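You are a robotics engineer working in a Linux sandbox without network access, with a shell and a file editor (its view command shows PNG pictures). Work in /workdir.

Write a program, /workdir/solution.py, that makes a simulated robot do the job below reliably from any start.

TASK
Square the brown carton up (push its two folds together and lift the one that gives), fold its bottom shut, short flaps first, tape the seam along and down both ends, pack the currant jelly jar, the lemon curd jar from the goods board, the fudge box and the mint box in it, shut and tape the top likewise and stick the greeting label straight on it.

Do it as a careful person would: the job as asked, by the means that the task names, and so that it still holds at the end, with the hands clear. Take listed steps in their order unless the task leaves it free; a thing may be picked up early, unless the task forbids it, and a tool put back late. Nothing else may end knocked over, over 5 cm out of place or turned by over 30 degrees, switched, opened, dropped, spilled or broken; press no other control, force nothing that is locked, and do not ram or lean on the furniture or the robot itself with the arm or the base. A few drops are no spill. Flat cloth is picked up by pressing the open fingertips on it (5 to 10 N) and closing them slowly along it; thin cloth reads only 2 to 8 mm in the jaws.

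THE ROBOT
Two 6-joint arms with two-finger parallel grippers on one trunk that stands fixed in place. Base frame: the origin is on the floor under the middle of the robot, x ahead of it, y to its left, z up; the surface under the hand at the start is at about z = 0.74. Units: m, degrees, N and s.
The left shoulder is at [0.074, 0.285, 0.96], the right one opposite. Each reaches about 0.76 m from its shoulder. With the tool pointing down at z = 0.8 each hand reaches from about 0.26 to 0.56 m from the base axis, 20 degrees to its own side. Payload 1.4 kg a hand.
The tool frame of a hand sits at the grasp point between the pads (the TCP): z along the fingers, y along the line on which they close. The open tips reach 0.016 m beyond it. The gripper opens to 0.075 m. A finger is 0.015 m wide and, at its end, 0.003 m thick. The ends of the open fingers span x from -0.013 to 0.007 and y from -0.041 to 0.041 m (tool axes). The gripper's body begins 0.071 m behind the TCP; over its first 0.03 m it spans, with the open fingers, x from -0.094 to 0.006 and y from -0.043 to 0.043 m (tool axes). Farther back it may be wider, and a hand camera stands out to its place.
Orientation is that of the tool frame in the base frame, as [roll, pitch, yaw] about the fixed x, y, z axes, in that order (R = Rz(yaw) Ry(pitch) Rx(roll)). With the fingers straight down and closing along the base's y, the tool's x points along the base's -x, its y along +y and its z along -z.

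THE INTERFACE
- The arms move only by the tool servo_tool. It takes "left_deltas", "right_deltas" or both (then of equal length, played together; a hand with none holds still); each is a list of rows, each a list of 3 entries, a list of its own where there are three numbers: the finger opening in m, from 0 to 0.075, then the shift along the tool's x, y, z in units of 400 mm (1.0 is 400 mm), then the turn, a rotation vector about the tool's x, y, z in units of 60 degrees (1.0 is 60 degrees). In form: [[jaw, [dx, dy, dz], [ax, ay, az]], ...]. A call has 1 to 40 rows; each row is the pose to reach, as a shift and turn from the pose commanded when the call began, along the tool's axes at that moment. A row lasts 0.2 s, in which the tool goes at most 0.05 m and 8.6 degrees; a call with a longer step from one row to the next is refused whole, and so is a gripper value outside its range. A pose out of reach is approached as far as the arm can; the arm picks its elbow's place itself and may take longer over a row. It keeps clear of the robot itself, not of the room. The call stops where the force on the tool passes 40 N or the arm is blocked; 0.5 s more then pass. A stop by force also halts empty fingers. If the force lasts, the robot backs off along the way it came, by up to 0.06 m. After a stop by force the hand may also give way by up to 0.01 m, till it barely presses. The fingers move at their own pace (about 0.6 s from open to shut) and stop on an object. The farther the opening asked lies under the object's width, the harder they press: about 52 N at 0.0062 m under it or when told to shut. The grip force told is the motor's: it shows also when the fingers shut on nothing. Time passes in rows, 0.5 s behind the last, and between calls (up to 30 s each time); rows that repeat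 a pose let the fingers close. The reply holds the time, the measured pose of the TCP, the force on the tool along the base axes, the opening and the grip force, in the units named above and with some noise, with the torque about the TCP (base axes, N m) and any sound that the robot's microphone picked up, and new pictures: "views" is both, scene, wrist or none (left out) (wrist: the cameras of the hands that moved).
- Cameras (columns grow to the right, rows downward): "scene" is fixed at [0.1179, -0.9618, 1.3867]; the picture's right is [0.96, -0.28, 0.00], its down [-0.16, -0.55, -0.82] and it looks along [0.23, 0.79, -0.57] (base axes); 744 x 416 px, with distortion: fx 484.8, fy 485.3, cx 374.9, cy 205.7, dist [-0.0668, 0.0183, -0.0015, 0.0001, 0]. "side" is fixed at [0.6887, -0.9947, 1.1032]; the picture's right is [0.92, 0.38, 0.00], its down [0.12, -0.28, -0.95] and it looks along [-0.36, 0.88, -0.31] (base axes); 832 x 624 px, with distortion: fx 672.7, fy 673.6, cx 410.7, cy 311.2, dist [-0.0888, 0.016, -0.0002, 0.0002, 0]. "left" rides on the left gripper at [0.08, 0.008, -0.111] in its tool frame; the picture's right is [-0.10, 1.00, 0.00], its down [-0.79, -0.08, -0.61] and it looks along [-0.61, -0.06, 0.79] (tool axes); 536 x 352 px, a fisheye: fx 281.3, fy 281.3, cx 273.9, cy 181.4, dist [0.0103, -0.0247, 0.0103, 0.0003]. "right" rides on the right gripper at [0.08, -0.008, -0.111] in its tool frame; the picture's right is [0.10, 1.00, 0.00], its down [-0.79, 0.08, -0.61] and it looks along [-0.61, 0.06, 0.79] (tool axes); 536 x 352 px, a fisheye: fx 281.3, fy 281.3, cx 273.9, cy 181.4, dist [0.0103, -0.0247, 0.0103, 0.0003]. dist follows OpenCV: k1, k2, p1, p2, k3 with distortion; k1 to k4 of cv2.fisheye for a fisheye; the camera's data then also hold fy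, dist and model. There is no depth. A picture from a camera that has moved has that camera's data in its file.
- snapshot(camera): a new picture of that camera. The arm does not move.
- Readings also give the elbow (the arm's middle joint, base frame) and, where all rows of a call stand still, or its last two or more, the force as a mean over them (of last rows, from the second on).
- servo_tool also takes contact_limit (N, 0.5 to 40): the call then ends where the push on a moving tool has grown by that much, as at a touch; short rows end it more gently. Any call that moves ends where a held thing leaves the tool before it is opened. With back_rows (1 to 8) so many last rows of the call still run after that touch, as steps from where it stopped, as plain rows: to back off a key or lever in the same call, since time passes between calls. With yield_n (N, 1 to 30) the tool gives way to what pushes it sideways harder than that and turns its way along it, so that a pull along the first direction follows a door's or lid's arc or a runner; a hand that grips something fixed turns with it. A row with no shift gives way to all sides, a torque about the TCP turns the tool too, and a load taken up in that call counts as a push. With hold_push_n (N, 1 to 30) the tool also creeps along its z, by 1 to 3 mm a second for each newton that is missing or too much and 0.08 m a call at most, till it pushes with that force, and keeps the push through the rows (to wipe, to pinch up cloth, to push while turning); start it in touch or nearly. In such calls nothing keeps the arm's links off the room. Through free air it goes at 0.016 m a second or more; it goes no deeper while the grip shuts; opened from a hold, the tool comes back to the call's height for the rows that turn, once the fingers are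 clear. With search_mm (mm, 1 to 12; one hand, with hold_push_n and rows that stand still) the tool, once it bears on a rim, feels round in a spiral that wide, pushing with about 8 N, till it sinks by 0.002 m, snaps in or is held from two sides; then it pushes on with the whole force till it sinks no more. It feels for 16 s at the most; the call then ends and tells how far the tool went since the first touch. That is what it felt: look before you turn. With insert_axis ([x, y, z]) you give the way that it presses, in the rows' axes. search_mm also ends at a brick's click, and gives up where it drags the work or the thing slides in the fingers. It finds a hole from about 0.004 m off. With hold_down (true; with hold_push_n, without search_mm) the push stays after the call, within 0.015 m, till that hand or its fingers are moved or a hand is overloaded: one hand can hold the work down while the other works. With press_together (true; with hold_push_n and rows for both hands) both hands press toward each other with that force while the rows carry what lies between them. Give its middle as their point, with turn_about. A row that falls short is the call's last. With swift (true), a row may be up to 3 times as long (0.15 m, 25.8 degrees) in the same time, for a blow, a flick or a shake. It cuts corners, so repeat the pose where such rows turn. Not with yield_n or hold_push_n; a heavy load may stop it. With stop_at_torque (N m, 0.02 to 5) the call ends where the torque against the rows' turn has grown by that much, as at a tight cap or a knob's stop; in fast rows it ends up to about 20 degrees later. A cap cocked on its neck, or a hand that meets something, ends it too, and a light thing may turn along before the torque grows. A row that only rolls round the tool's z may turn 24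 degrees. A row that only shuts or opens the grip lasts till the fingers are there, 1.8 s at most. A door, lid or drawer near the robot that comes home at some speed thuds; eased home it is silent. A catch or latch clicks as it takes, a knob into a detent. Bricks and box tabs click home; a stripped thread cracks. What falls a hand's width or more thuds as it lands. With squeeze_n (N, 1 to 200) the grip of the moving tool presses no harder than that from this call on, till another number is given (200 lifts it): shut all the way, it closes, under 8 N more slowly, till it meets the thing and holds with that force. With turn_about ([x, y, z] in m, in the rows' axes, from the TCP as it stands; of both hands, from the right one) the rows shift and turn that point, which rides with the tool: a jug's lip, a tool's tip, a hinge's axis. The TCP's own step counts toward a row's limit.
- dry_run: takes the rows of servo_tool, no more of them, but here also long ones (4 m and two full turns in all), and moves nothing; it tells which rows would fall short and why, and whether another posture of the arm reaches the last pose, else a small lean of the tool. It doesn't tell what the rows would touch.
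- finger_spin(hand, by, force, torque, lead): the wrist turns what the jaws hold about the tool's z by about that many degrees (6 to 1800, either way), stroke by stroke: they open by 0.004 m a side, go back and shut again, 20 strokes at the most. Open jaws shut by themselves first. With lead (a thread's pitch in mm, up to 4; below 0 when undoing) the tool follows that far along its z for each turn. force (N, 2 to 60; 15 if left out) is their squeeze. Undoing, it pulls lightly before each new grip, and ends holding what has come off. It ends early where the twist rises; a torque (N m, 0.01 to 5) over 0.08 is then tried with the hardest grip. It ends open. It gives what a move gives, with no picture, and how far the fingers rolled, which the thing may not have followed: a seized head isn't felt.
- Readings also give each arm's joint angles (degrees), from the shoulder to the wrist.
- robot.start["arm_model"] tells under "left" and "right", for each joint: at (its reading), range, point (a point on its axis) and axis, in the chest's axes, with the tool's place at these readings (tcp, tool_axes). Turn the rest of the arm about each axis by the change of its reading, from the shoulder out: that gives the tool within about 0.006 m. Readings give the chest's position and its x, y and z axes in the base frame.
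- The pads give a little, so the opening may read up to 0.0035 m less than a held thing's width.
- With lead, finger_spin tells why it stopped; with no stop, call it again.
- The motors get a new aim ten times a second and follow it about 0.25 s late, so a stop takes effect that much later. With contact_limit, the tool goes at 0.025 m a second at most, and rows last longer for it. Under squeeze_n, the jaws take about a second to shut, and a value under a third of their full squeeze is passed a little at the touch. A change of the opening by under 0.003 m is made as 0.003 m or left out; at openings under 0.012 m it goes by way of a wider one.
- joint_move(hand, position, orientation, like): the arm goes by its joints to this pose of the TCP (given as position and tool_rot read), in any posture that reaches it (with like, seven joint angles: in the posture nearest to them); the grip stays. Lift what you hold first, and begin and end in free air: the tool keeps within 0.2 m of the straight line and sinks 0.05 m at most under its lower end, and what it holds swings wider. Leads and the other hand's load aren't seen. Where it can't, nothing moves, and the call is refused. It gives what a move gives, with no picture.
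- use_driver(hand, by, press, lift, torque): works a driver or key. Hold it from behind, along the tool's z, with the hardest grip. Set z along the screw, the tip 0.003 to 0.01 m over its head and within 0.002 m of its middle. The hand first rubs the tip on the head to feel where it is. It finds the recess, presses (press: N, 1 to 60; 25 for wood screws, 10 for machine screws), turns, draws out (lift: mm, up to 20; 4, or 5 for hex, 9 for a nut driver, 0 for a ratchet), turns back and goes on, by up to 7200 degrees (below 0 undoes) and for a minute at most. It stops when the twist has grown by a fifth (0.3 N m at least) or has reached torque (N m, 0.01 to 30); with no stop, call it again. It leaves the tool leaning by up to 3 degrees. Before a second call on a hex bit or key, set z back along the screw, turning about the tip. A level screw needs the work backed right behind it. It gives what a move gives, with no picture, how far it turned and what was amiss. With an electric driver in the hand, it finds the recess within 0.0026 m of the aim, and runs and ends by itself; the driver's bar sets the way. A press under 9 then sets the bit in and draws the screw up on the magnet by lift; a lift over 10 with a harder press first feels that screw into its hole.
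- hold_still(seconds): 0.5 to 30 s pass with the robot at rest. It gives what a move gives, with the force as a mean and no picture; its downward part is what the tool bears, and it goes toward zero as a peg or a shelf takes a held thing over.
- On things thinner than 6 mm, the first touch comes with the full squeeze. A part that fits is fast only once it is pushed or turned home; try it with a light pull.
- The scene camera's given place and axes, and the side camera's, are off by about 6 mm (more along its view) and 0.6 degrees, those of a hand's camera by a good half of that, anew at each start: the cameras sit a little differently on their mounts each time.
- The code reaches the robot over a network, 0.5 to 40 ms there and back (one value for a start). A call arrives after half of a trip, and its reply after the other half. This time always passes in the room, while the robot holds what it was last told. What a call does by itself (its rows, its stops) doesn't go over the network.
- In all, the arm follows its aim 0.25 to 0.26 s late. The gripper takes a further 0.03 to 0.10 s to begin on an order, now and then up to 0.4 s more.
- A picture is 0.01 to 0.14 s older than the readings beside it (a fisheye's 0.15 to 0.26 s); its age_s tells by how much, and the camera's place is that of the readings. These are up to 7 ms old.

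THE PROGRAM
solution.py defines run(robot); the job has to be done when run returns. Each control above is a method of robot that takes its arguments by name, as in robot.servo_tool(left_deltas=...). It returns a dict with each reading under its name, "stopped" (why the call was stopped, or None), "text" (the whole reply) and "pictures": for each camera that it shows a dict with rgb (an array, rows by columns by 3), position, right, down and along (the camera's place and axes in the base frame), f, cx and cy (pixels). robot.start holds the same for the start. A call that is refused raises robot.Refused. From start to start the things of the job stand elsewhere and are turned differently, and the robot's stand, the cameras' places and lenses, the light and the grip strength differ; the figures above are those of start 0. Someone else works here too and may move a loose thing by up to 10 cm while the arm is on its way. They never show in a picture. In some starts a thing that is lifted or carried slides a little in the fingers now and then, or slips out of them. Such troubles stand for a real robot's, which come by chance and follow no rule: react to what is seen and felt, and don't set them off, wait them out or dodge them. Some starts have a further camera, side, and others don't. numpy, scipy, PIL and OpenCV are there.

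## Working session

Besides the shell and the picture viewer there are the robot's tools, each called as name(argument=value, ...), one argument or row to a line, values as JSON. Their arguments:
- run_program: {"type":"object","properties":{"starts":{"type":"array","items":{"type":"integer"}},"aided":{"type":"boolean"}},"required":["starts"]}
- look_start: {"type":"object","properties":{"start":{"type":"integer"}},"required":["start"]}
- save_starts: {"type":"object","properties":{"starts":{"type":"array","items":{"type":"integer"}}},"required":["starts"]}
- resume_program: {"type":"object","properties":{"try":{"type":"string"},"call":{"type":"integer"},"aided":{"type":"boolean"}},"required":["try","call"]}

Start 0 reads:
time: 0.0
left_position: [0.2722, 0.0234, 0.9778]
left_tool_rot: [-180.0, 0.4, 179.8]
left_ft_force: [0.5, 0.6, -0.3]
left_torque: [0.01, 0.01, -0.04]
left_width: 0.0751
left_grasp_force: 0.1
left_joint angles: [47.3, 23.3, 0.0, 76.9, 79.6, 90.3, 47.1]
left_elbow: [0.144, 0.2091, 1.203]
right_position: [0.2827, -0.2742, 0.9765]
right_tool_rot: [179.6, 0.0, -180.0]
right_ft_force: [-0.4, 0.0, 0.0]
right_torque: [0.01, 0.05, -0.01]
right_width: 0.0751
right_grasp_force: 0.0
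right_joint angles: [5.3, -0.9, 0.0, 106.3, 74.6, 89.6, 5.3]
right_elbow: [0.076, -0.2991, 1.2239]
chest position: [-0.0001, 0.0, 0.9598]
chest axes: [[1.0, -0.0002, 0.0], [0.0002, 1.0, 0.0], [0.0, 0.0, 1.0]]
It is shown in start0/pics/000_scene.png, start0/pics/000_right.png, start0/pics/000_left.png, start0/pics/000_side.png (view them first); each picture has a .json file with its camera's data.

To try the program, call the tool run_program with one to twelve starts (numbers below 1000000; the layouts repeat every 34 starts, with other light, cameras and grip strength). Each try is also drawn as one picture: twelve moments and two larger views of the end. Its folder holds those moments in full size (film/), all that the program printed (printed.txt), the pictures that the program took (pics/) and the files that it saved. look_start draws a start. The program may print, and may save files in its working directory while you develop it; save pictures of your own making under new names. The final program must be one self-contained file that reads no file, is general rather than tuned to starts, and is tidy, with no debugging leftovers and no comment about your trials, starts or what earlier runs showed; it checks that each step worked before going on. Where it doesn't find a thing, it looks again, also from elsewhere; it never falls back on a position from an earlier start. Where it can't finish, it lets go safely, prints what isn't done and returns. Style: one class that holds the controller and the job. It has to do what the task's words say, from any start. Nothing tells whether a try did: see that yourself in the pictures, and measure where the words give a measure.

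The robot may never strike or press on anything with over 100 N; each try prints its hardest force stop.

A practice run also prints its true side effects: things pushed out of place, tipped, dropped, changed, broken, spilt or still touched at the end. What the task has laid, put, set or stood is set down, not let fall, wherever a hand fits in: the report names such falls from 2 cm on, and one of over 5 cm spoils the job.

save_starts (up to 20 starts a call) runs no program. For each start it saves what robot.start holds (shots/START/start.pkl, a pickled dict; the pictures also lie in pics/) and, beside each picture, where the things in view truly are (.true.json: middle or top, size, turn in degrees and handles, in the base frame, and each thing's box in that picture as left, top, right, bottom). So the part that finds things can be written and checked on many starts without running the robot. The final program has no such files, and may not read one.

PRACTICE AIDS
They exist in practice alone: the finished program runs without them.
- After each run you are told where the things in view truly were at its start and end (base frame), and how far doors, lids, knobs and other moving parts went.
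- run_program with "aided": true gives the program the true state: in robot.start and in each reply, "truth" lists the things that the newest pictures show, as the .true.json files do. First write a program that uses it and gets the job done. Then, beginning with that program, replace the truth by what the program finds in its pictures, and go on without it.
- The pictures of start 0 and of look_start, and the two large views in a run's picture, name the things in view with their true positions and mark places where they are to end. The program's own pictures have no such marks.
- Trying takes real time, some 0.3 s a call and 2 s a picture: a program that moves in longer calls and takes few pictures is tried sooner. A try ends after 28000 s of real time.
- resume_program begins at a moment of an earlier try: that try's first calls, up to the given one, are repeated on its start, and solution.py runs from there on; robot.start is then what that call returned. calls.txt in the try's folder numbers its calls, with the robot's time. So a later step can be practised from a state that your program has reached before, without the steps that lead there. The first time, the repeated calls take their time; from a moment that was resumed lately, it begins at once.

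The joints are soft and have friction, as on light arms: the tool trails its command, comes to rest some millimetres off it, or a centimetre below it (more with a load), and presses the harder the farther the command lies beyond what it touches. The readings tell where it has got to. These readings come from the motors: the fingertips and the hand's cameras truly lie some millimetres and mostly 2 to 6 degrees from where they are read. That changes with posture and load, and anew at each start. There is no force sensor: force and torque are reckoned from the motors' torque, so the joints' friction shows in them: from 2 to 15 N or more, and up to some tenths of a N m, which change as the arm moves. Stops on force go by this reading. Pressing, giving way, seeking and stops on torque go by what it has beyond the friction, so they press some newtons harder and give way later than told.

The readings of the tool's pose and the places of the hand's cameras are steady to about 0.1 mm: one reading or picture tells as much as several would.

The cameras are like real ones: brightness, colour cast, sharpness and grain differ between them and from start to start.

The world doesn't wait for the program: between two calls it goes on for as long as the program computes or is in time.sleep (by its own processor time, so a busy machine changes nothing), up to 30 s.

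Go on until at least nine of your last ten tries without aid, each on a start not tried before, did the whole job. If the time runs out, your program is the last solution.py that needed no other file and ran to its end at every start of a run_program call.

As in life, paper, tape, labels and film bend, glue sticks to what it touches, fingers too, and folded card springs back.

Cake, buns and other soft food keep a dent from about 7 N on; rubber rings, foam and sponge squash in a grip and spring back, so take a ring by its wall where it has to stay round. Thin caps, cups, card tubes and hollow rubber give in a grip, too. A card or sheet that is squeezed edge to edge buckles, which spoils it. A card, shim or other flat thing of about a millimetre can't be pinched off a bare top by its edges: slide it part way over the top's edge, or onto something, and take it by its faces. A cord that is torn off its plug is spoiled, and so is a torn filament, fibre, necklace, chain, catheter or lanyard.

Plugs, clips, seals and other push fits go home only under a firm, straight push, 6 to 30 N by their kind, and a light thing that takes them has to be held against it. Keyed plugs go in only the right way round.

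```bash
cd /workdir; ls -laR . | head -50; nproc; free -g; python3 -V
```

```text
.:
total 16
drwxr-xr-x  4 agent agent 4096 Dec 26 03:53 .
drwxr-xr-x 22 root  root  4096 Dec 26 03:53 ..
drwxr-xr-x  2 agent agent 4096 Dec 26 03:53 pics
drwxr-xr-x  3 agent agent 4096 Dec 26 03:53 start0

./pics:
total 8
drwxr-xr-x 2 agent agent 4096 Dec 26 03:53 .
drwxr-xr-x 4 agent agent 4096 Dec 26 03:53 ..

./start0:
total 12
drwxr-xr-x 3 agent agent 4096 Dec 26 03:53 .
drwxr-xr-x 4 agent agent 4096 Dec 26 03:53 ..
drwxr-xr-x 2 agent agent 4096 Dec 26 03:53 pics

./start0/pics:
total 1816
drwxr-xr-x 2 agent agent   4096 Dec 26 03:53 .
drwxr-xr-x 3 agent agent   4096 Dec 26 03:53 ..
-rw-r--r-- 1 agent agent    275 Jan  1  1970 000_left.json
-rw-r--r-- 1 agent agent 309406 Jan  1  1970 000_left.png
-rw-r--r-- 1 agent agent    275 Jan  1  1970 000_right.json
-rw-r--r-- 1 agent agent 297250 Jan  1  1970 000_right.png
-rw-r--r-- 1 agent agent    277 Jan  1  1970 000_scene.json
-rw-r--r-- 1 agent agent 406704 Jan  1  1970 000_scene.png
-rw-r--r-- 1 agent agent    276 Jan  1  1970 000_side.json
-rw-r--r-- 1 agent agent 814527 Jan  1  1970 000_side.png
2
               total        used        free      shared  buff/cache   available
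Mem:               3           0           3           0           0           3
Swap:              0           0           0
Python 3.13.15
```

View /workdir/start0/pics/000_scene.png

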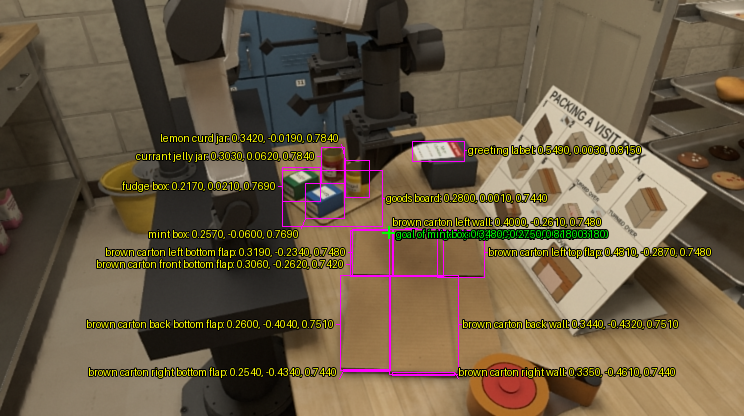

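View /workdir/start0/pics/000_side.png

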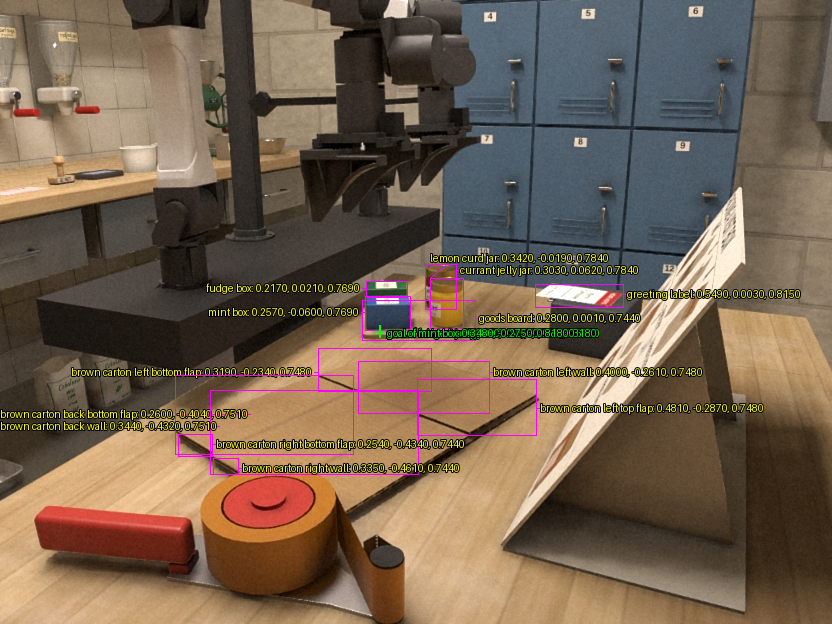

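View /workdir/start0/pics/000_left.png

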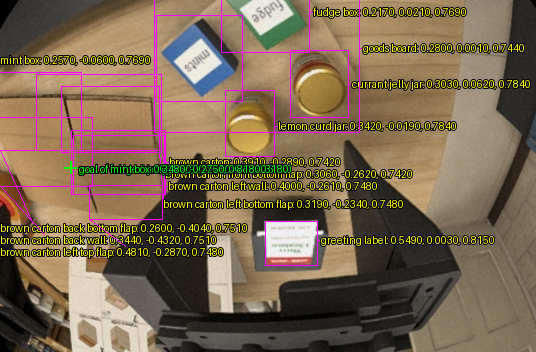

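View /workdir/start0/pics/000_right.png

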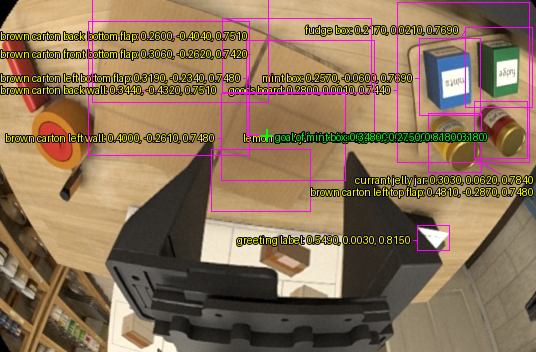

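save_starts(
  starts=[0,1,2,3,4,5,6,7,8,9,10,11,12,13,14,15,16,17,18,19],
)

```text
shots/0: start.pkl, pics/000_scene.true.json, pics/000_right.true.json, pics/000_left.true.json, pics/000_side.true.json
shots/1: start.pkl, pics/000_scene.true.json, pics/000_right.true.json, pics/000_left.true.json, pics/000_side.true.json
shots/2: start.pkl, pics/000_scene.true.json, pics/000_right.true.json, pics/000_left.true.json, pics/000_side.true.json
shots/3: start.pkl, pics/000_scene.true.json, pics/000_right.true.json, pics/000_left.true.json, pics/000_side.true.json
shots/4: start.pkl, pics/000_scene.true.json, pics/000_right.true.json, pics/000_left.true.json, pics/000_side.true.json
shots/5: start.pkl, pics/000_scene.true.json, pics/000_right.true.json, pics/000_left.true.json, pics/000_side.true.json
shots/6: start.pkl, pics/000_scene.true.json, pics/000_right.true.json, pics/000_left.true.json, pics/000_side.true.json
shots/7: start.pkl, pics/000_scene.true.json, pics/000_right.true.json, pics/000_left.true.json, pics/000_side.true.json
shots/8: start.pkl, pics/000_scene.true.json, pics/000_right.true.json, pics/000_left.true.json, pics/000_side.true.json
shots/9: start.pkl, pics/000_scene.true.json, pics/000_right.true.json, pics/000_left.true.json, pics/000_side.true.json
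shots/10: start.pkl, pics/000_scene.true.json, pics/000_right.true.json, pics/000_left.true.json, pics/000_side.true.json
shots/11: start.pkl, pics/000_scene.true.json, pics/000_right.true.json, pics/000_left.true.json, pics/000_side.true.json
shots/12: start.pkl, pics/000_scene.true.json, pics/000_right.true.json, pics/000_left.true.json, pics/000_side.true.json
shots/13: start.pkl, pics/000_scene.true.json, pics/000_right.true.json, pics/000_left.true.json, pics/000_side.true.json
shots/14: start.pkl, pics/000_scene.true.json, pics/000_right.true.json, pics/000_left.true.json, pics/000_side.true.json
shots/15: start.pkl, pics/000_scene.true.json, pics/000_right.true.json, pics/000_left.true.json, pics/000_side.true.json
shots/16: start.pkl, pics/000_scene.true.json, pics/000_right.true.json, pics/000_left.true.json, pics/000_side.true.json
shots/17: start.pkl, pics/000_scene.true.json, pics/000_right.true.json, pics/000_left.true.json, pics/000_side.true.json
shots/18: start.pkl, pics/000_scene.true.json, pics/000_right.true.json, pics/000_left.true.json, pics/000_side.true.json
shots/19: start.pkl, pics/000_scene.true.json, pics/000_right.true.json, pics/000_left.true.json, pics/000_side.true.json
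```

```bash
cd /workdir; cat start0/pics/*.json; pip list 2>/dev/null
```

```text
{"position": [0.1909, 0.0315, 1.0893], "right": [0.1021, 0.9948, 0.0008], "down": [0.7821, -0.0807, 0.6179], "along": [0.6147, -0.0624, -0.7863], "f": 281.3, "cx": 273.9, "cy": 181.4, "fy": 281.3, "dist": [0.0103, -0.0247, 0.0103, 0.0003], "model": "fisheye", "age_s": 0.229}{"position": [0.2023, -0.2832, 1.0869], "right": [-0.0961, 0.9954, 0.0059], "down": [0.7869, 0.0724, 0.6128], "along": [0.6096, 0.0636, -0.7902], "f": 281.3, "cx": 273.9, "cy": 181.4, "fy": 281.3, "dist": [0.0103, -0.0247, 0.0103, 0.0003], "model": "fisheye", "age_s": 0.198}{"position": [0.1179, -0.9618, 1.3867], "right": [0.9586, -0.2846, 0.0], "down": [-0.1629, -0.5486, -0.8201], "along": [0.2334, 0.7861, -0.5723], "f": 484.8, "cx": 374.9, "cy": 205.7, "fy": 485.3, "dist": [-0.0668, 0.0183, -0.0015, 0.0001, 0], "model": "radial", "age_s": 0.07}{"position": [0.6887, -0.9947, 1.1032], "right": [0.9243, 0.3817, 0.0], "down": [0.1175, -0.2845, -0.9515], "along": [-0.3632, 0.8794, -0.3078], "f": 672.7, "cx": 410.7, "cy": 311.2, "fy": 673.6, "dist": [-0.0888, 0.016, -0.0002, 0.0002, 0], "model": "radial", "age_s": 0.061}
```

```bash
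cd /workdir; ls shots/0 shots/0/pics; python3 -c "
import json
for c in ['scene','side','left','right']:
    d=json.load(open(f'shots/0/pics/000_{c}.true.json'))
    print(c, type(d))
    for t in (d if isinstance(d,list) else d.items()): print('  ',t)
"
python3 -c "
import pickle
d=pickle.load(open('shots/0/start.pkl','rb'))
for k,v in d.items():
    if k!='pictures': print(k,':',v)
print(d['pictures'].keys(), {k:(v if k!='rgb' else v.shape) for k,v in d['pictures']['left'].items()})
"; python3 -c "
import numpy,scipy,cv2,PIL;print(numpy.__version__,scipy.__version__,cv2.__version__,PIL.__version__)
import importlib
for m in ['matplotlib','mujoco','torch','sklearn','numba']:
    try: importlib.import_module(m); print(m,'yes')
    except Exception as e: print(m,'no')
"; which gcc g++
```

```text
shots/0:
pics
start.pkl

shots/0/pics:
000_left.json
000_left.png
000_left.true.json
000_right.json
000_right.png
000_right.true.json
000_scene.json
000_scene.png
000_scene.true.json
000_side.json
000_side.png
000_side.true.json
scene <class 'dict'>
   ('time_s', 0.0)
   ('things', [{'name': 'brown carton', 'centre': [0.391, -0.289, 0.742], 'size': [0.21, 0.101, 0.004], 'yaw': -108.0, 'tilt': 0, 'foot_top_z': [0.74, 0.743]}, {'name': 'currant jelly jar', 'centre': [0.303, 0.062, 0.784], 'size': [0.054, 0.054, 0.072], 'yaw': -64.0, 'tilt': 0, 'foot_top_z': [0.748, 0.82], 'box': [321, 147, 344, 183]}, {'name': 'brown carton inside', 'top': [0.348, -0.275, 0.818], 'size': [0.198, 0.138], 'yaw': -108.0}, {'name': 'lemon curd jar', 'centre': [0.342, -0.019, 0.784], 'size': [0.054, 0.054, 0.072], 'yaw': -64.0, 'tilt': 0, 'foot_top_z': [0.748, 0.82], 'box': [345, 160, 369, 197]}, {'name': 'fudge box', 'centre': [0.217, 0.021, 0.769], 'size': [0.05, 0.07, 0.042], 'yaw': -64.0, 'tilt': 0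, 'foot_top_z': [0.748, 0.79], 'box': [282, 167, 320, 201]}, {'name': 'mint box', 'centre': [0.257, -0.06, 0.769], 'size': [0.05, 0.07, 0.042], 'yaw': -64.0, 'tilt': 0, 'foot_top_z': [0.748, 0.79], 'box': [305, 183, 344, 218]}, {'name': 'greeting label', 'centre': [0.549, 0.003, 0.815], 'size': [0.076, 0.114, 0.0], 'yaw': -98.0, 'tilt': 0, 'foot_top_z': [0.814, 0.816], 'box': [412, 141, 464, 161]}, {'name': 'goods board', 'centre': [0.28, 0.001, 0.744], 'size': [0.18, 0.18, 0.008], 'yaw': -64.0, 'tilt': 0, 'foot_top_z': [0.74, 0.748], 'box': [282, 170, 382, 226]}, {'name': 'brown carton left bottom flap', 'centre': [0.319, -0.234, 0.748], 'handles': [[0.284, -0.248, 0.749]], 'moves': 'turns', 'axis': [-0.31, -0.95, 0.03], 'pivot': [0.356, -0.246, 0.748], 'now': 0.0, 'shut_open': [90.0, 0.0], 'box': [352, 229, 393, 276]}, {'name': 'brown carton front bottom flap', 'centre': [0.306, -0.262, 0.742], 'handles': [[0.289, -0.22, 0.742]], 'moves': 'turns', 'axis': [0.31, 0.95, 0.0], 'pivot': [0.343, -0.274, 0.742], 'now': 0.0, 'shut_open': [90.0, 0.0], 'box': [350, 230, 389, 276]}, {'name': 'brown carton left wall', 'centre': [0.4, -0.261, 0.748], 'moves': 'turns', 'axis': [-0.95, 0.31, 0.0], 'pivot': [0.377, -0.332, 0.749], 'now': 2.0, 'shut_open': [90.0, 0.0], 'box': [392, 229, 443, 276]}, {'name': 'brown carton back bottom flap', 'centre': [0.26, -0.404, 0.751], 'handles': [[0.221, -0.427, 0.751]], 'moves': 'turns', 'axis': [-0.31, -0.95, 0.0], 'pivot': [0.296, -0.416, 0.751], 'now': 0.0, 'shut_open': [90.0, 0.0], 'box': [340, 275, 390, 370]}, {'name': 'brown carton back wall', 'centre': [0.344, -0.432, 0.751], 'moves': 'turns', 'axis': [-0.95, 0.31, 0.0], 'pivot': [0.312, -0.532, 0.749], 'now': 178.0, 'shut_open': [90.0, 0.0], 'box': [389, 275, 458, 374]}, {'name': 'brown carton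 right bottom flap', 'centre': [0.254, -0.434, 0.744], 'handles': [[0.233, -0.402, 0.743]], 'moves': 'turns', 'axis': [0.31, 0.95, -0.03], 'pivot': [0.291, -0.446, 0.744], 'now': -0.0, 'shut_open': [90.0, 0.0], 'box': [343, 369, 389, 371]}, {'name': 'brown carton right wall', 'centre': [0.335, -0.461, 0.744], 'moves': 'turns', 'axis': [-0.95, 0.31, 0.0], 'pivot': [0.358, -0.389, 0.743], 'now': 2.0, 'shut_open': [90.0, 0.0], 'box': [392, 372, 454, 375]}, {'name': 'brown carton left top flap', 'centre': [0.481, -0.287, 0.748], 'handles': [[0.509, -0.296, 0.748]], 'moves': 'turns', 'axis': [0.31, 0.95, -0.03], 'pivot': [0.445, -0.275, 0.748], 'now': 0.0, 'shut_open': [90.0, 0.0], 'box': [437, 230, 484, 277]}])
side <class 'dict'>
   ('time_s', 0.0)
   ('things', [{'name': 'brown carton', 'centre': [0.391, -0.289, 0.742], 'size': [0.21, 0.101, 0.004], 'yaw': -108.0, 'tilt': 0, 'foot_top_z': [0.74, 0.743]}, {'name': 'currant jelly jar', 'centre': [0.303, 0.062, 0.784], 'size': [0.054, 0.054, 0.072], 'yaw': -64.0, 'tilt': 0, 'foot_top_z': [0.748, 0.82], 'box': [425, 264, 456, 309]}, {'name': 'brown carton inside', 'top': [0.348, -0.275, 0.818], 'size': [0.198, 0.138], 'yaw': -108.0}, {'name': 'lemon curd jar', 'centre': [0.342, -0.019, 0.784], 'size': [0.054, 0.054, 0.072], 'yaw': -64.0, 'tilt': 0, 'foot_top_z': [0.748, 0.82], 'box': [430, 278, 463, 328]}, {'name': 'fudge box', 'centre': [0.217, 0.021, 0.769], 'size': [0.05, 0.07, 0.042], 'yaw': -64.0, 'tilt': 0, 'foot_top_z': [0.748, 0.79], 'box': [366, 281, 407, 297]}, {'name': 'mint box', 'centre': [0.257, -0.06, 0.769], 'size': [0.05, 0.07, 0.042], 'yaw': -64.0, 'tilt': 0, 'foot_top_z': [0.748, 0.79], 'box': [365, 296, 410, 330]}, {'name': 'greeting label', 'centre': [0.549, 0.003, 0.815], 'size': [0.076, 0.114, 0.0], 'yaw':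 -98.0, 'tilt': 0, 'foot_top_z': [0.814, 0.816], 'box': [535, 284, 623, 307]}, {'name': 'goods board', 'centre': [0.28, 0.001, 0.744], 'size': [0.18, 0.18, 0.008], 'yaw': -64.0, 'tilt': 0, 'foot_top_z': [0.74, 0.748], 'box': [362, 300, 475, 340]}, {'name': 'brown carton left bottom flap', 'centre': [0.319, -0.234, 0.748], 'handles': [[0.284, -0.248, 0.749]], 'moves': 'turns', 'axis': [-0.31, -0.95, 0.03], 'pivot': [0.356, -0.246, 0.748], 'now': 0.0, 'shut_open': [90.0, 0.0], 'box': [318, 348, 431, 391]}, {'name': 'brown carton front bottom flap', 'centre': [0.306, -0.262, 0.742], 'handles': [[0.289, -0.22, 0.742]], 'moves': 'turns', 'axis': [0.31, 0.95, 0.0], 'pivot': [0.343, -0.274, 0.742], 'now': 0.0, 'shut_open': [90.0, 0.0]}, {'name': 'brown carton left wall', 'centre': [0.4, -0.261, 0.748], 'moves': 'turns', 'axis': [-0.95, 0.31, 0.0], 'pivot': [0.377, -0.332, 0.749], 'now': 2.0, 'shut_open': [90.0, 0.0], 'box': [358, 361, 489, 413]}, {'name': 'brown carton back bottom flap', 'centre': [0.26, -0.404, 0.751], 'handles': [[0.221, -0.427, 0.751]], 'moves': 'turns', 'axis': [-0.31, -0.95, 0.0], 'pivot': [0.296, -0.416, 0.751], 'now': 0.0, 'shut_open': [90.0, 0.0], 'box': [175, 375, 353, 454]}, {'name': 'brown carton back wall', 'centre': [0.344, -0.432, 0.751], 'moves': 'turns', 'axis': [-0.95, 0.31, 0.0], 'pivot': [0.312, -0.532, 0.749], 'now': 178.0, 'shut_open': [90.0, 0.0], 'box': [210, 390, 418, 474]}, {'name': 'brown carton right bottom flap', 'centre': [0.254, -0.434, 0.744], 'handles': [[0.233, -0.402, 0.743]], 'moves': 'turns', 'axis': [0.31, 0.95, -0.03], 'pivot': [0.291, -0.446, 0.744], 'now': -0.0, 'shut_open': [90.0, 0.0], 'box': [178, 434, 212, 456]}, {'name': 'brown carton right wall', 'centre': [0.335, -0.461, 0.744], 'moves': 'turns', 'axis': [-0.95, 0.31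, 0.0], 'pivot': [0.358, -0.389, 0.743], 'now': 2.0, 'shut_open': [90.0, 0.0], 'box': [213, 458, 238, 474]}, {'name': 'brown carton left top flap', 'centre': [0.481, -0.287, 0.748], 'handles': [[0.509, -0.296, 0.748]], 'moves': 'turns', 'axis': [0.31, 0.95, -0.03], 'pivot': [0.445, -0.275, 0.748], 'now': 0.0, 'shut_open': [90.0, 0.0], 'box': [417, 379, 536, 435]}])
left <class 'dict'>
   ('time_s', 0.0)
   ('things', [{'name': 'brown carton', 'centre': [0.391, -0.289, 0.742], 'size': [0.21, 0.101, 0.004], 'yaw': -108.0, 'tilt': 0, 'foot_top_z': [0.74, 0.743], 'box': [71, 130, 165, 194]}, {'name': 'currant jelly jar', 'centre': [0.303, 0.062, 0.784], 'size': [0.054, 0.054, 0.072], 'yaw': -64.0, 'tilt': 0, 'foot_top_z': [0.748, 0.82], 'box': [290, 50, 348, 117]}, {'name': 'brown carton inside', 'top': [0.348, -0.275, 0.818], 'size': [0.198, 0.138], 'yaw': -108.0}, {'name': 'lemon curd jar', 'centre': [0.342, -0.019, 0.784], 'size': [0.054, 0.054, 0.072], 'yaw': -64.0, 'tilt': 0, 'foot_top_z': [0.748, 0.82], 'box': [225, 90, 274, 156]}, {'name': 'fudge box', 'centre': [0.217, 0.021, 0.769], 'size': [0.05, 0.07, 0.042], 'yaw': -64.0, 'tilt': 0, 'foot_top_z': [0.748, 0.79], 'box': [221, -29, 309, 52]}, {'name': 'mint box', 'centre': [0.257, -0.06, 0.769], 'size': [0.05, 0.07, 0.042], 'yaw': -64.0, 'tilt': 0, 'foot_top_z': [0.748, 0.79], 'box': [156, 15, 242, 101]}, {'name': 'greeting label', 'centre': [0.549, 0.003, 0.815], 'size': [0.076, 0.114, 0.0], 'yaw': -98.0, 'tilt': 0, 'foot_top_z': [0.814, 0.816], 'box': [265, 221, 317, 265]}, {'name': 'goods board', 'centre': [0.28, 0.001, 0.744], 'size': [0.18, 0.18, 0.008], 'yaw': -64.0, 'tilt': 0, 'foot_top_z': [0.74, 0.748], 'box': [154, -35, 359, 132]}, {'name': 'brown carton left bottom flap', 'centre': [0.319, -0.234, 0.748],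 'handles': [[0.284, -0.248, 0.749]], 'moves': 'turns', 'axis': [-0.31, -0.95, 0.03], 'pivot': [0.356, -0.246, 0.748], 'now': 0.0, 'shut_open': [90.0, 0.0], 'box': [61, 86, 159, 152]}, {'name': 'brown carton front bottom flap', 'centre': [0.306, -0.262, 0.742], 'handles': [[0.289, -0.22, 0.742]], 'moves': 'turns', 'axis': [0.31, 0.95, 0.0], 'pivot': [0.343, -0.274, 0.742], 'now': 0.0, 'shut_open': [90.0, 0.0], 'box': [36, 74, 161, 150]}, {'name': 'brown carton left wall', 'centre': [0.4, -0.261, 0.748], 'moves': 'turns', 'axis': [-0.95, 0.31, 0.0], 'pivot': [0.377, -0.332, 0.749], 'now': 2.0, 'shut_open': [90.0, 0.0], 'box': [73, 135, 164, 194]}, {'name': 'brown carton back bottom flap', 'centre': [0.26, -0.404, 0.751], 'handles': [[0.221, -0.427, 0.751]], 'moves': 'turns', 'axis': [-0.31, -0.95, 0.0], 'pivot': [0.296, -0.416, 0.751], 'now': 0.0, 'shut_open': [90.0, 0.0], 'box': [-17, 72, 81, 150]}, {'name': 'brown carton back wall', 'centre': [0.344, -0.432, 0.751], 'moves': 'turns', 'axis': [-0.95, 0.31, 0.0], 'pivot': [0.312, -0.532, 0.749], 'now': 178.0, 'shut_open': [90.0, 0.0], 'box': [-4, 117, 92, 186]}, {'name': 'brown carton right bottom flap', 'centre': [0.254, -0.434, 0.744], 'handles': [[0.233, -0.402, 0.743]], 'moves': 'turns', 'axis': [0.31, 0.95, -0.03], 'pivot': [0.291, -0.446, 0.744], 'now': -0.0, 'shut_open': [90.0, 0.0]}, {'name': 'brown carton right wall', 'centre': [0.335, -0.461, 0.744], 'moves': 'turns', 'axis': [-0.95, 0.31, 0.0], 'pivot': [0.358, -0.389, 0.743], 'now': 2.0, 'shut_open': [90.0, 0.0]}, {'name': 'brown carton left top flap', 'centre': [0.481, -0.287, 0.748], 'handles': [[0.509, -0.296, 0.748]], 'moves': 'turns', 'axis': [0.31, 0.95, -0.03], 'pivot': [0.445, -0.275, 0.748], 'now': 0.0, 'shut_open': [90.0, 0.0], 'box': [89, 185, 162,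 219]}])
right <class 'dict'>
   ('time_s', 0.0)
   ('things', [{'name': 'brown carton', 'centre': [0.391, -0.289, 0.742], 'size': [0.21, 0.101, 0.004], 'yaw': -108.0, 'tilt': 0, 'foot_top_z': [0.74, 0.743]}, {'name': 'currant jelly jar', 'centre': [0.303, 0.062, 0.784], 'size': [0.054, 0.054, 0.072], 'yaw': -64.0, 'tilt': 0, 'foot_top_z': [0.748, 0.82], 'box': [474, 101, 527, 158]}, {'name': 'brown carton inside', 'top': [0.348, -0.275, 0.818], 'size': [0.198, 0.138], 'yaw': -108.0}, {'name': 'lemon curd jar', 'centre': [0.342, -0.019, 0.784], 'size': [0.054, 0.054, 0.072], 'yaw': -64.0, 'tilt': 0, 'foot_top_z': [0.748, 0.82], 'box': [428, 113, 481, 172]}, {'name': 'fudge box', 'centre': [0.217, 0.021, 0.769], 'size': [0.05, 0.07, 0.042], 'yaw': -64.0, 'tilt': 0, 'foot_top_z': [0.748, 0.79], 'box': [465, 27, 532, 107]}, {'name': 'mint box', 'centre': [0.257, -0.06, 0.769], 'size': [0.05, 0.07, 0.042], 'yaw': -64.0, 'tilt': 0, 'foot_top_z': [0.748, 0.79], 'box': [419, 38, 480, 115]}, {'name': 'greeting label', 'centre': [0.549, 0.003, 0.815], 'size': [0.076, 0.114, 0.0], 'yaw': -98.0, 'tilt': 0, 'foot_top_z': [0.814, 0.816], 'box': [417, 225, 449, 250]}, {'name': 'goods board', 'centre': [0.28, 0.001, 0.744], 'size': [0.18, 0.18, 0.008], 'yaw': -64.0, 'tilt': 0, 'foot_top_z': [0.74, 0.748], 'box': [397, 2, 529, 162]}, {'name': 'brown carton left bottom flap', 'centre': [0.319, -0.234, 0.748], 'handles': [[0.284, -0.248, 0.749]], 'moves': 'turns', 'axis': [-0.31, -0.95, 0.03], 'pivot': [0.356, -0.246, 0.748], 'now': 0.0, 'shut_open': [90.0, 0.0], 'box': [246, 40, 374, 135]}, {'name': 'brown carton front bottom flap', 'centre': [0.306, -0.262, 0.742], 'handles': [[0.289, -0.22, 0.742]], 'moves': 'turns', 'axis': [0.31, 0.95, 0.0], 'pivot': [0.343, -0.274, 0.742], 'now': 0.0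, 'shut_open': [90.0, 0.0], 'box': [222, 18, 371, 92]}, {'name': 'brown carton left wall', 'centre': [0.4, -0.261, 0.748], 'moves': 'turns', 'axis': [-0.95, 0.31, 0.0], 'pivot': [0.377, -0.332, 0.749], 'now': 2.0, 'shut_open': [90.0, 0.0], 'box': [221, 93, 345, 180]}, {'name': 'brown carton back bottom flap', 'centre': [0.26, -0.404, 0.751], 'handles': [[0.221, -0.427, 0.751]], 'moves': 'turns', 'axis': [-0.31, -0.95, 0.0], 'pivot': [0.296, -0.416, 0.751], 'now': 0.0, 'shut_open': [90.0, 0.0], 'box': [92, -33, 268, 102]}, {'name': 'brown carton back wall', 'centre': [0.344, -0.432, 0.751], 'moves': 'turns', 'axis': [-0.95, 0.31, 0.0], 'pivot': [0.312, -0.532, 0.749], 'now': 178.0, 'shut_open': [90.0, 0.0], 'box': [88, 21, 249, 155]}, {'name': 'brown carton right bottom flap', 'centre': [0.254, -0.434, 0.744], 'handles': [[0.233, -0.402, 0.743]], 'moves': 'turns', 'axis': [0.31, 0.95, -0.03], 'pivot': [0.291, -0.446, 0.744], 'now': -0.0, 'shut_open': [90.0, 0.0]}, {'name': 'brown carton right wall', 'centre': [0.335, -0.461, 0.744], 'moves': 'turns', 'axis': [-0.95, 0.31, 0.0], 'pivot': [0.358, -0.389, 0.743], 'now': 2.0, 'shut_open': [90.0, 0.0]}, {'name': 'brown carton left top flap', 'centre': [0.481, -0.287, 0.748], 'handles': [[0.509, -0.296, 0.748]], 'moves': 'turns', 'axis': [0.31, 0.95, -0.03], 'pivot': [0.445, -0.275, 0.748], 'now': 0.0, 'shut_open': [90.0, 0.0], 'box': [211, 149, 310, 211]}])
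stopped : None
text : time: 0.0
left_position: [0.2722, 0.0234, 0.9778]
left_tool_rot: [-180.0, 0.4, 179.8]
left_ft_force: [0.5, 0.6, -0.3]
left_torque: [0.01, 0.01, -0.04]
left_width: 0.0751
left_grasp_force: 0.1
left_joint angles: [47.3, 23.3, 0.0, 76.9, 79.6, 90.3, 47.1]
left_elbow: [0.144, 0.2091, 1.203]
right_position: [0.2827, -0.2742, 0.9765]
right_tool_rot: [179.6, 0.0, -180.0]
right_ft_force: [-0.4, 0.0, 0.0]
right_torque: [0.01, 0.05, -0.01]
right_width: 0.0751
right_grasp_force: 0.0
right_joint angles: [5.3, -0.9, 0.0, 106.3, 74.6, 89.6, 5.3]
right_elbow: [0.076, -0.2991, 1.2239]
chest position: [-0.0001, 0.0, 0.9598]
chest axes: [[1.0, -0.0002, 0.0], [0.0002, 1.0, 0.0], [0.0, 0.0, 1.0]]
time : 0.0
left_position : [0.2722, 0.0234, 0.9778]
left_tool_rot : [-180.0, 0.4, 179.8]
left_ft_force : [0.5, 0.6, -0.3]
left_torque : [0.01, 0.01, -0.04]
left_width : 0.0751
left_grasp_force : 0.1
left_joint angles : [47.3, 23.3, 0.0, 76.9, 79.6, 90.3, 47.1]
left_elbow : [0.144, 0.2091, 1.203]
right_position : [0.2827, -0.2742, 0.9765]
right_tool_rot : [179.6, 0.0, -180.0]
right_ft_force : [-0.4, 0.0, 0.0]
right_torque : [0.01, 0.05, -0.01]
right_width : 0.0751
right_grasp_force : 0.0
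right_joint angles : [5.3, -0.9, 0.0, 106.3, 74.6, 89.6, 5.3]
right_elbow : [0.076, -0.2991, 1.2239]
chest position : [-0.0001, 0.0, 0.9598]
chest axes : [[1.0, -0.0002, 0.0], [0.0002, 1.0, 0.0], [0.0, 0.0, 1.0]]
arm_model : {'left': {'at': [47.32, 23.28, 0.0, 76.89, 79.59, 90.29, 47.11], 'range': [[-148.0, 173.0], [-88.0, 118.0], [0.0, 0.0], [2.0, 175.0], [-88.0, 88.0], [2.0, 178.0], [-118.0, 118.0]], 'point': [[0.06, 0.3, -0.0409], [0.0735, 0.2853, 0.0], [0.0735, 0.2853, 0.0], [0.1443, 0.2086, 0.2425], [0.315, 0.0235, 0.2583], [0.342, -0.0057, 0.1844], [0.3154, 0.0233, 0.149]], 'axis': [[0.0, 0.0, -1.0], [0.7351, 0.678, 0.0], [0.0, 0.0, 0.0], [0.7351, 0.678, 0.0], [0.7351, 0.678, 0.0], [0.678, -0.7351, 0.0041], [-0.0064, -0.0004, 1.0]], 'slides': [False, False, False, False, False, False, False], 'tcp': [0.2723, 0.0235, 0.0177], 'tool_axes': [[-1.0, 0.0035, -0.0064], [0.0035, 1.0, 0.0004], [0.0064, 0.0004, -1.0]]}, 'right': {'at': [5.28, -0.93, 0.0, 106.33, 74.6, 89.64, 5.3], 'range': [[-148.0, 173.0], [-88.0, 118.0], [0.0, 0.0], [2.0, 175.0], [-88.0, 88.0], [2.0, 178.0], [-118.0, 118.0]], 'point': [[0.06, -0.3, -0.0409], [0.0799, -0.2981, 0.0], [0.0799, -0.2981, 0.0], [0.0757, -0.2985, 0.264], [0.3267, -0.2753, 0.2567], [0.366, -0.2717, 0.1827], [0.3267, -0.2751, 0.1474]], 'axis': [[0.0, 0.0, 1.0], [-0.0921, 0.9958, 0.0], [0.0, 0.0, 0.0], [-0.0921, 0.9958, 0.0], [-0.0921, 0.9958, 0.0], [-0.9958, -0.0921, 0.0001], [-0.0007, 0.0063, -1.0]], 'slides': [False, False, False, False, False, False, False], 'tcp': [0.2826, -0.2743, 0.0165], 'tool_axes': [[-1.0, 0.0002, 0.0007], [0.0002, 1.0, 0.0063], [-0.0007, 0.0063, -1.0]]}}
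dict_keys(['scene', 'right', 'left', 'side']) {'position': array([0.1909, 0.0315, 1.0893]), 'right': array([1.021e-01, 9.948e-01, 8.000e-04]), 'down': array([ 0.7821, -0.0807,  0.6179]), 'along': array([ 0.6147, -0.0624, -0.7863]), 'f': 281.3, 'cx': 273.9, 'cy': 181.4, 'fy': 281.3, 'dist': array([ 0.0103, -0.0247,  0.0103,  0.0003]), 'model': 'fisheye', 'age_s': 0.229, 'rgb': (352, 536, 3)}
2.3.5 1.16.1 4.12.0 12.3.0
matplotlib no
mujoco yes
torch no
sklearn no
numba nowhich: no gcc in (/usr/local/sbin:/usr/local/bin:/usr/sbin:/usr/bin:/sbin:/bin)
which: no g++ in (/usr/local/sbin:/usr/local/bin:/usr/sbin:/usr/bin:/sbin:/bin)
```

View /workdir/shots/0/pics/000_scene.png

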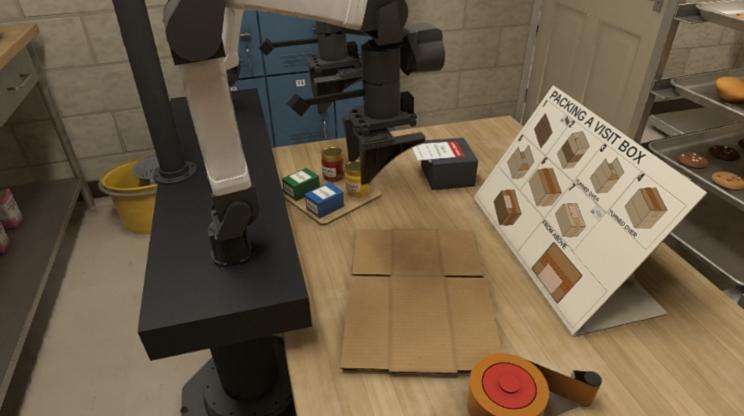

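save_starts(
  starts=[20,21,22,23,24,25,26,27,28,29,30,31,32,33,34,35],
)

```text
shots/20: start.pkl, pics/000_scene.true.json, pics/000_right.true.json, pics/000_left.true.json, pics/000_side.true.json
shots/21: start.pkl, pics/000_scene.true.json, pics/000_right.true.json, pics/000_left.true.json, pics/000_side.true.json
shots/22: start.pkl, pics/000_scene.true.json, pics/000_right.true.json, pics/000_left.true.json, pics/000_side.true.json
shots/23: start.pkl, pics/000_scene.true.json, pics/000_right.true.json, pics/000_left.true.json, pics/000_side.true.json
shots/24: start.pkl, pics/000_scene.true.json, pics/000_right.true.json, pics/000_left.true.json, pics/000_side.true.json
shots/25: start.pkl, pics/000_scene.true.json, pics/000_right.true.json, pics/000_left.true.json, pics/000_side.true.json
shots/26: start.pkl, pics/000_scene.true.json, pics/000_right.true.json, pics/000_left.true.json, pics/000_side.true.json
shots/27: start.pkl, pics/000_scene.true.json, pics/000_right.true.json, pics/000_left.true.json, pics/000_side.true.json
shots/28: start.pkl, pics/000_scene.true.json, pics/000_right.true.json, pics/000_left.true.json, pics/000_side.true.json
shots/29: start.pkl, pics/000_scene.true.json, pics/000_right.true.json, pics/000_left.true.json, pics/000_side.true.json
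shots/30: start.pkl, pics/000_scene.true.json, pics/000_right.true.json, pics/000_left.true.json, pics/000_side.true.json
shots/31: start.pkl, pics/000_scene.true.json, pics/000_right.true.json, pics/000_left.true.json, pics/000_side.true.json
shots/32: start.pkl, pics/000_scene.true.json, pics/000_right.true.json, pics/000_left.true.json, pics/000_side.true.json
shots/33: start.pkl, pics/000_scene.true.json, pics/000_right.true.json, pics/000_left.true.json, pics/000_side.true.json
shots/34: start.pkl, pics/000_scene.true.json, pics/000_right.true.json, pics/000_left.true.json, pics/000_side.true.json
shots/35: start.pkl, pics/000_scene.true.json, pics/000_right.true.json, pics/000_left.true.json, pics/000_side.true.json
```

```bash
cd /workdir; mkdir -p dev tmp; cat > dev/mont.py <<'E'
import sys,cv2,numpy as np
def mont(files,cols,out,scale=1.0,labels=None):
    ims=[cv2.imread(f) if isinstance(f,str) else f for f in files]
    ims=[cv2.resize(i,None,fx=scale,fy=scale,interpolation=cv2.INTER_AREA if scale<1 else cv2.INTER_CUBIC) for i in ims]
    h=max(i.shape[0] for i in ims);w=max(i.shape[1] for i in ims)
    rows=(len(ims)+cols-1)//cols
    M=np.zeros((rows*h,cols*w,3),np.uint8)
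    for k,i in enumerate(ims):
        r,c=divmod(k,cols); M[r*h:r*h+i.shape[0],c*w:c*w+i.shape[1]]=i
        t=labels[k] if labels else (files[k].replace('/pics','').split('/')[-2][-8:]+'/'+files[k].split('/')[-1][:-4] if isinstance(files[k],str) else str(k))
        cv2.putText(M,t,(c*w+3,r*h+14),0,0.45,(0,0,0),3);cv2.putText(M,t,(c*w+3,r*h+14),0,0.45,(0,255,255),1)
    cv2.imwrite(out,M)
if __name__=='__main__':
    mont(sys.argv[4:],int(sys.argv[2]),sys.argv[1],float(sys.argv[3]))
E
python3 dev/mont.py tmp/m1.png 3 0.8 $(for i in 1 2 3 4 5 6 7 8 9 10 11 12; do echo shots/$i/pics/000_scene.png; done)
```

```text
(no output)
```

View /workdir/tmp/m1.png

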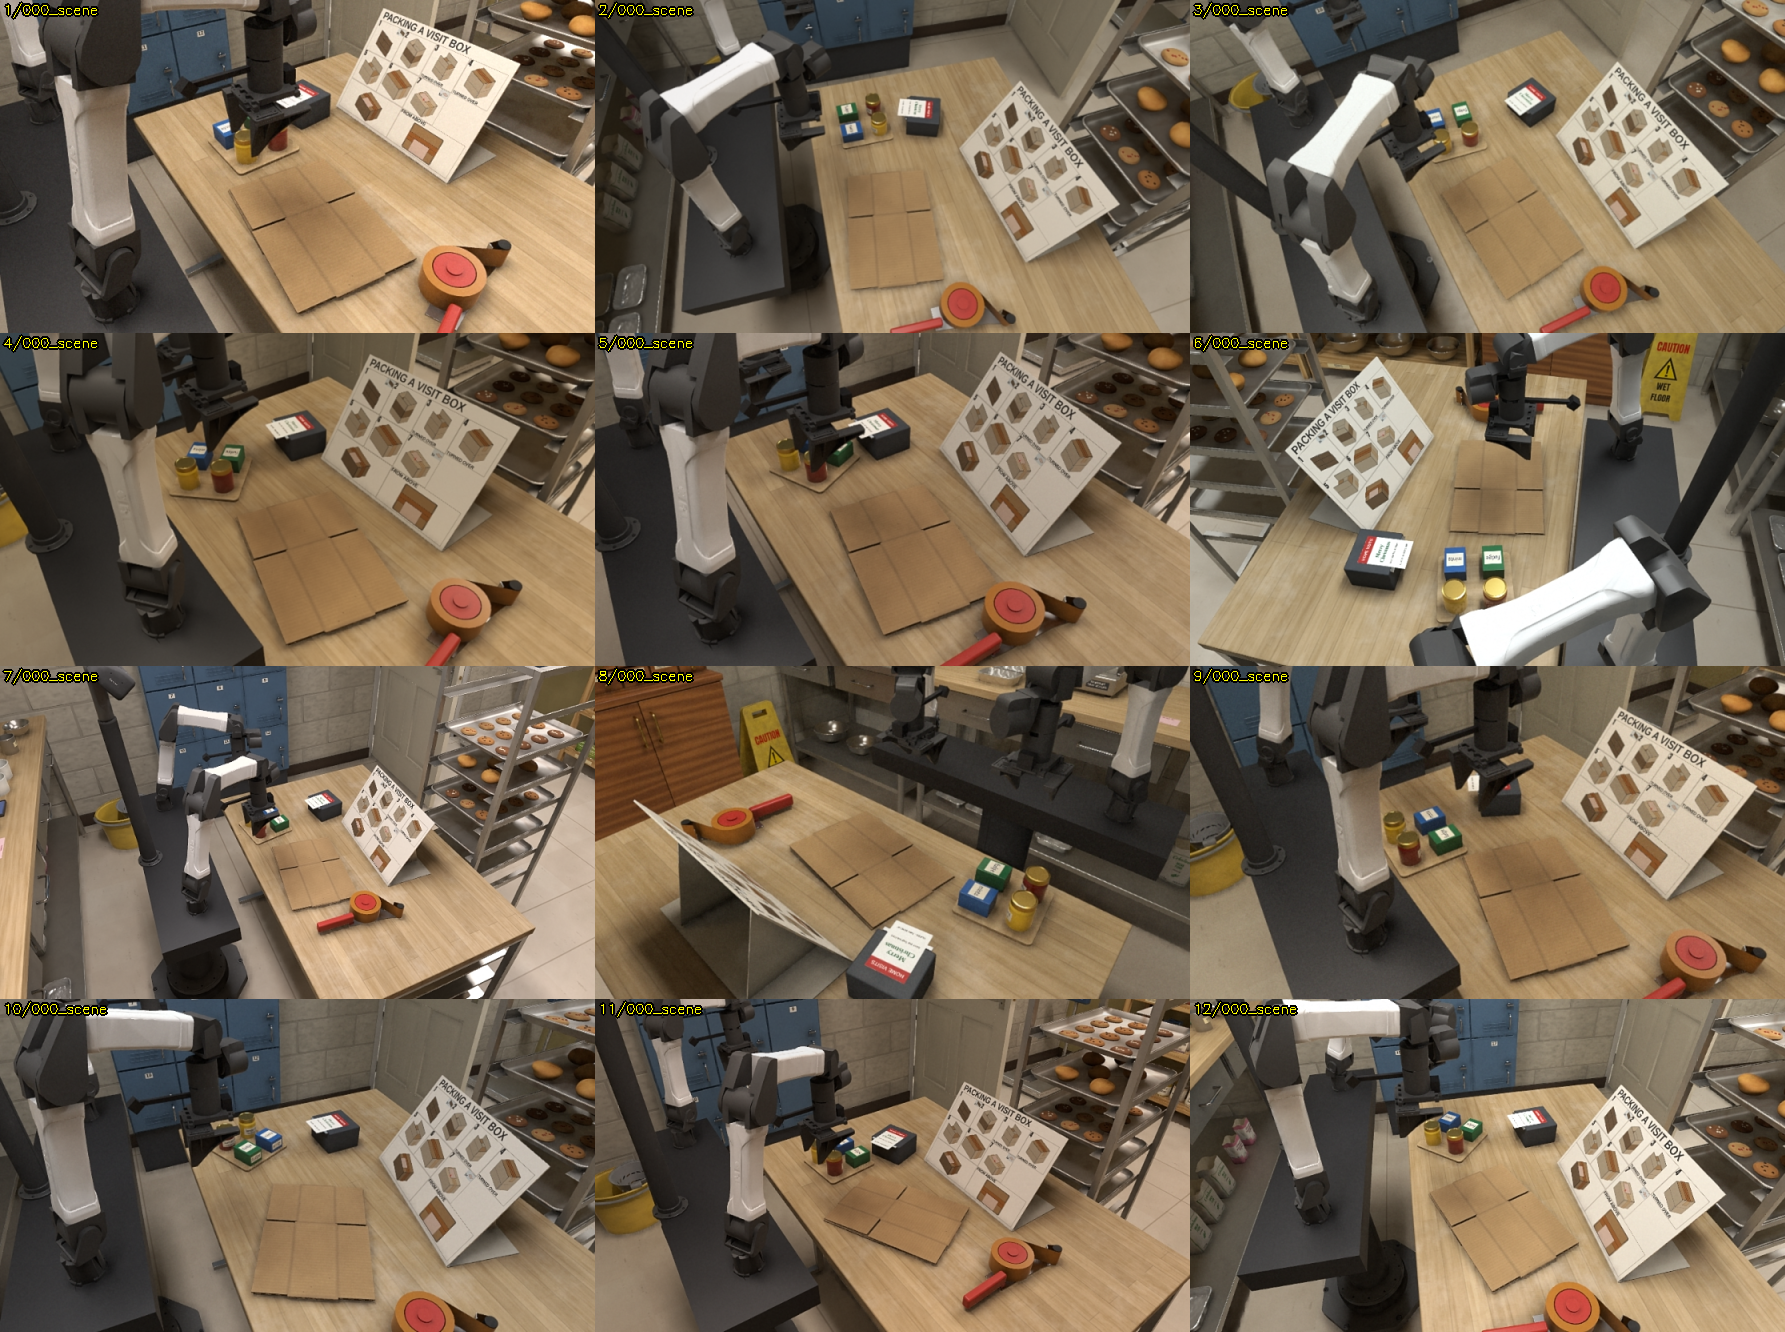

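```bash
cd /workdir; cat > dev/tab.py <<'E'
import json,pickle,glob,numpy as np
names=set()
for s in range(36):
    T={}
    for f in glob.glob(f'shots/{s}/pics/*.true.json'):
        for t in json.load(open(f))['things']: T[t['name']]=t
    names|=set(T)
    d=pickle.load(open(f'shots/{s}/start.pkl','rb'))
    def g(n):
        t=T.get(n)
        return '%6.3f %6.3f %4.0f'%(t['centre'][0],t['centre'][1],t.get('yaw',0)) if t else ' '*18
    tg=[n for n in T if 'tape' in n or 'gun' in n or 'disp' in n]
    c=T['brown carton']
    print('%2d'%s,g('brown carton'),c['size'],c['foot_top_z'][0],'|',g('goods board'),'|',g('greeting label'),'|',g(tg[0]) if tg else ' '*18,'|',np.round(d['left_position'],2),np.round(d['right_position'],2),len(d['pictures']), d['pictures']['scene']['rgb'].shape[:2],d['pictures']['left']['rgb'].shape[:2],d['pictures']['left'].get('model'))
print(names)
E
python3 dev/tab.py
```

```text
 0  0.391 -0.289 -108 [0.21, 0.101, 0.004] 0.74 |  0.280  0.001  -64 |  0.549  0.003  -98 |                    | [0.27 0.02 0.98] [ 0.28 -0.27  0.98] 4 (416, 744) (352, 536) fisheye
 1  0.463 -0.175  -98 [0.21, 0.101, 0.004] 0.74 |                    |  0.646  0.109  -83 |                    | [0.28 0.45 0.98] [ 0.34 -0.2   0.98] 4 (416, 744) (352, 536) fisheye
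 2  0.469 -0.221  -98 [0.21, 0.101, 0.004] 0.74 |  0.456  0.099  -90 |  0.635  0.065 -111 |                    | [0.28 0.44 0.97] [ 0.25 -0.12  1.03] 4 (416, 744) (352, 536) fisheye
 3  0.469 -0.156  -86 [0.21, 0.101, 0.004] 0.74 |  0.463  0.115  170 |  0.710  0.081  -79 |                    | [0.27 0.46 0.98] [ 0.26 -0.09  1.02] 4 (416, 744) (352, 536) fisheye
 4  0.413 -0.193 -105 [0.21, 0.101, 0.004] 0.74 |  0.348  0.110  136 |  0.586  0.091 -100 |                    | [0.3  0.13 1.01] [ 0.25 -0.11  1.03] 4 (416, 744) (352, 536) fisheye
 5  0.472 -0.186 -101 [0.21, 0.101, 0.004] 0.74 |  0.424  0.123  115 |  0.596  0.100  -92 |                    | [0.3  0.15 0.98] [ 0.31 -0.12  0.98] 4 (416, 744) (352, 536) fisheye
 6  0.376 -0.155  -81 [0.21, 0.101, 0.004] 0.74 |                    |  0.594  0.102  -87 |                    | [0.27 0.46 0.98] [ 0.3  -0.15  0.98] 4 (416, 744) (352, 536) fisheyeTraceback (most recent call last):
  File "/workdir/dev/tab.py", line 13, in <module>
    c=T['brown carton']
      ~^^^^^^^^^^^^^^^^
KeyError: 'brown carton'
```

```bash
cd /workdir; python3 dev/mont.py tmp/m1.png 3 0.7 $(for i in 1 2 3 4 5 6 7 8 9 10 11 12; do echo shots/$i/pics/000_side.png; done)
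```

```text
(no output)
```

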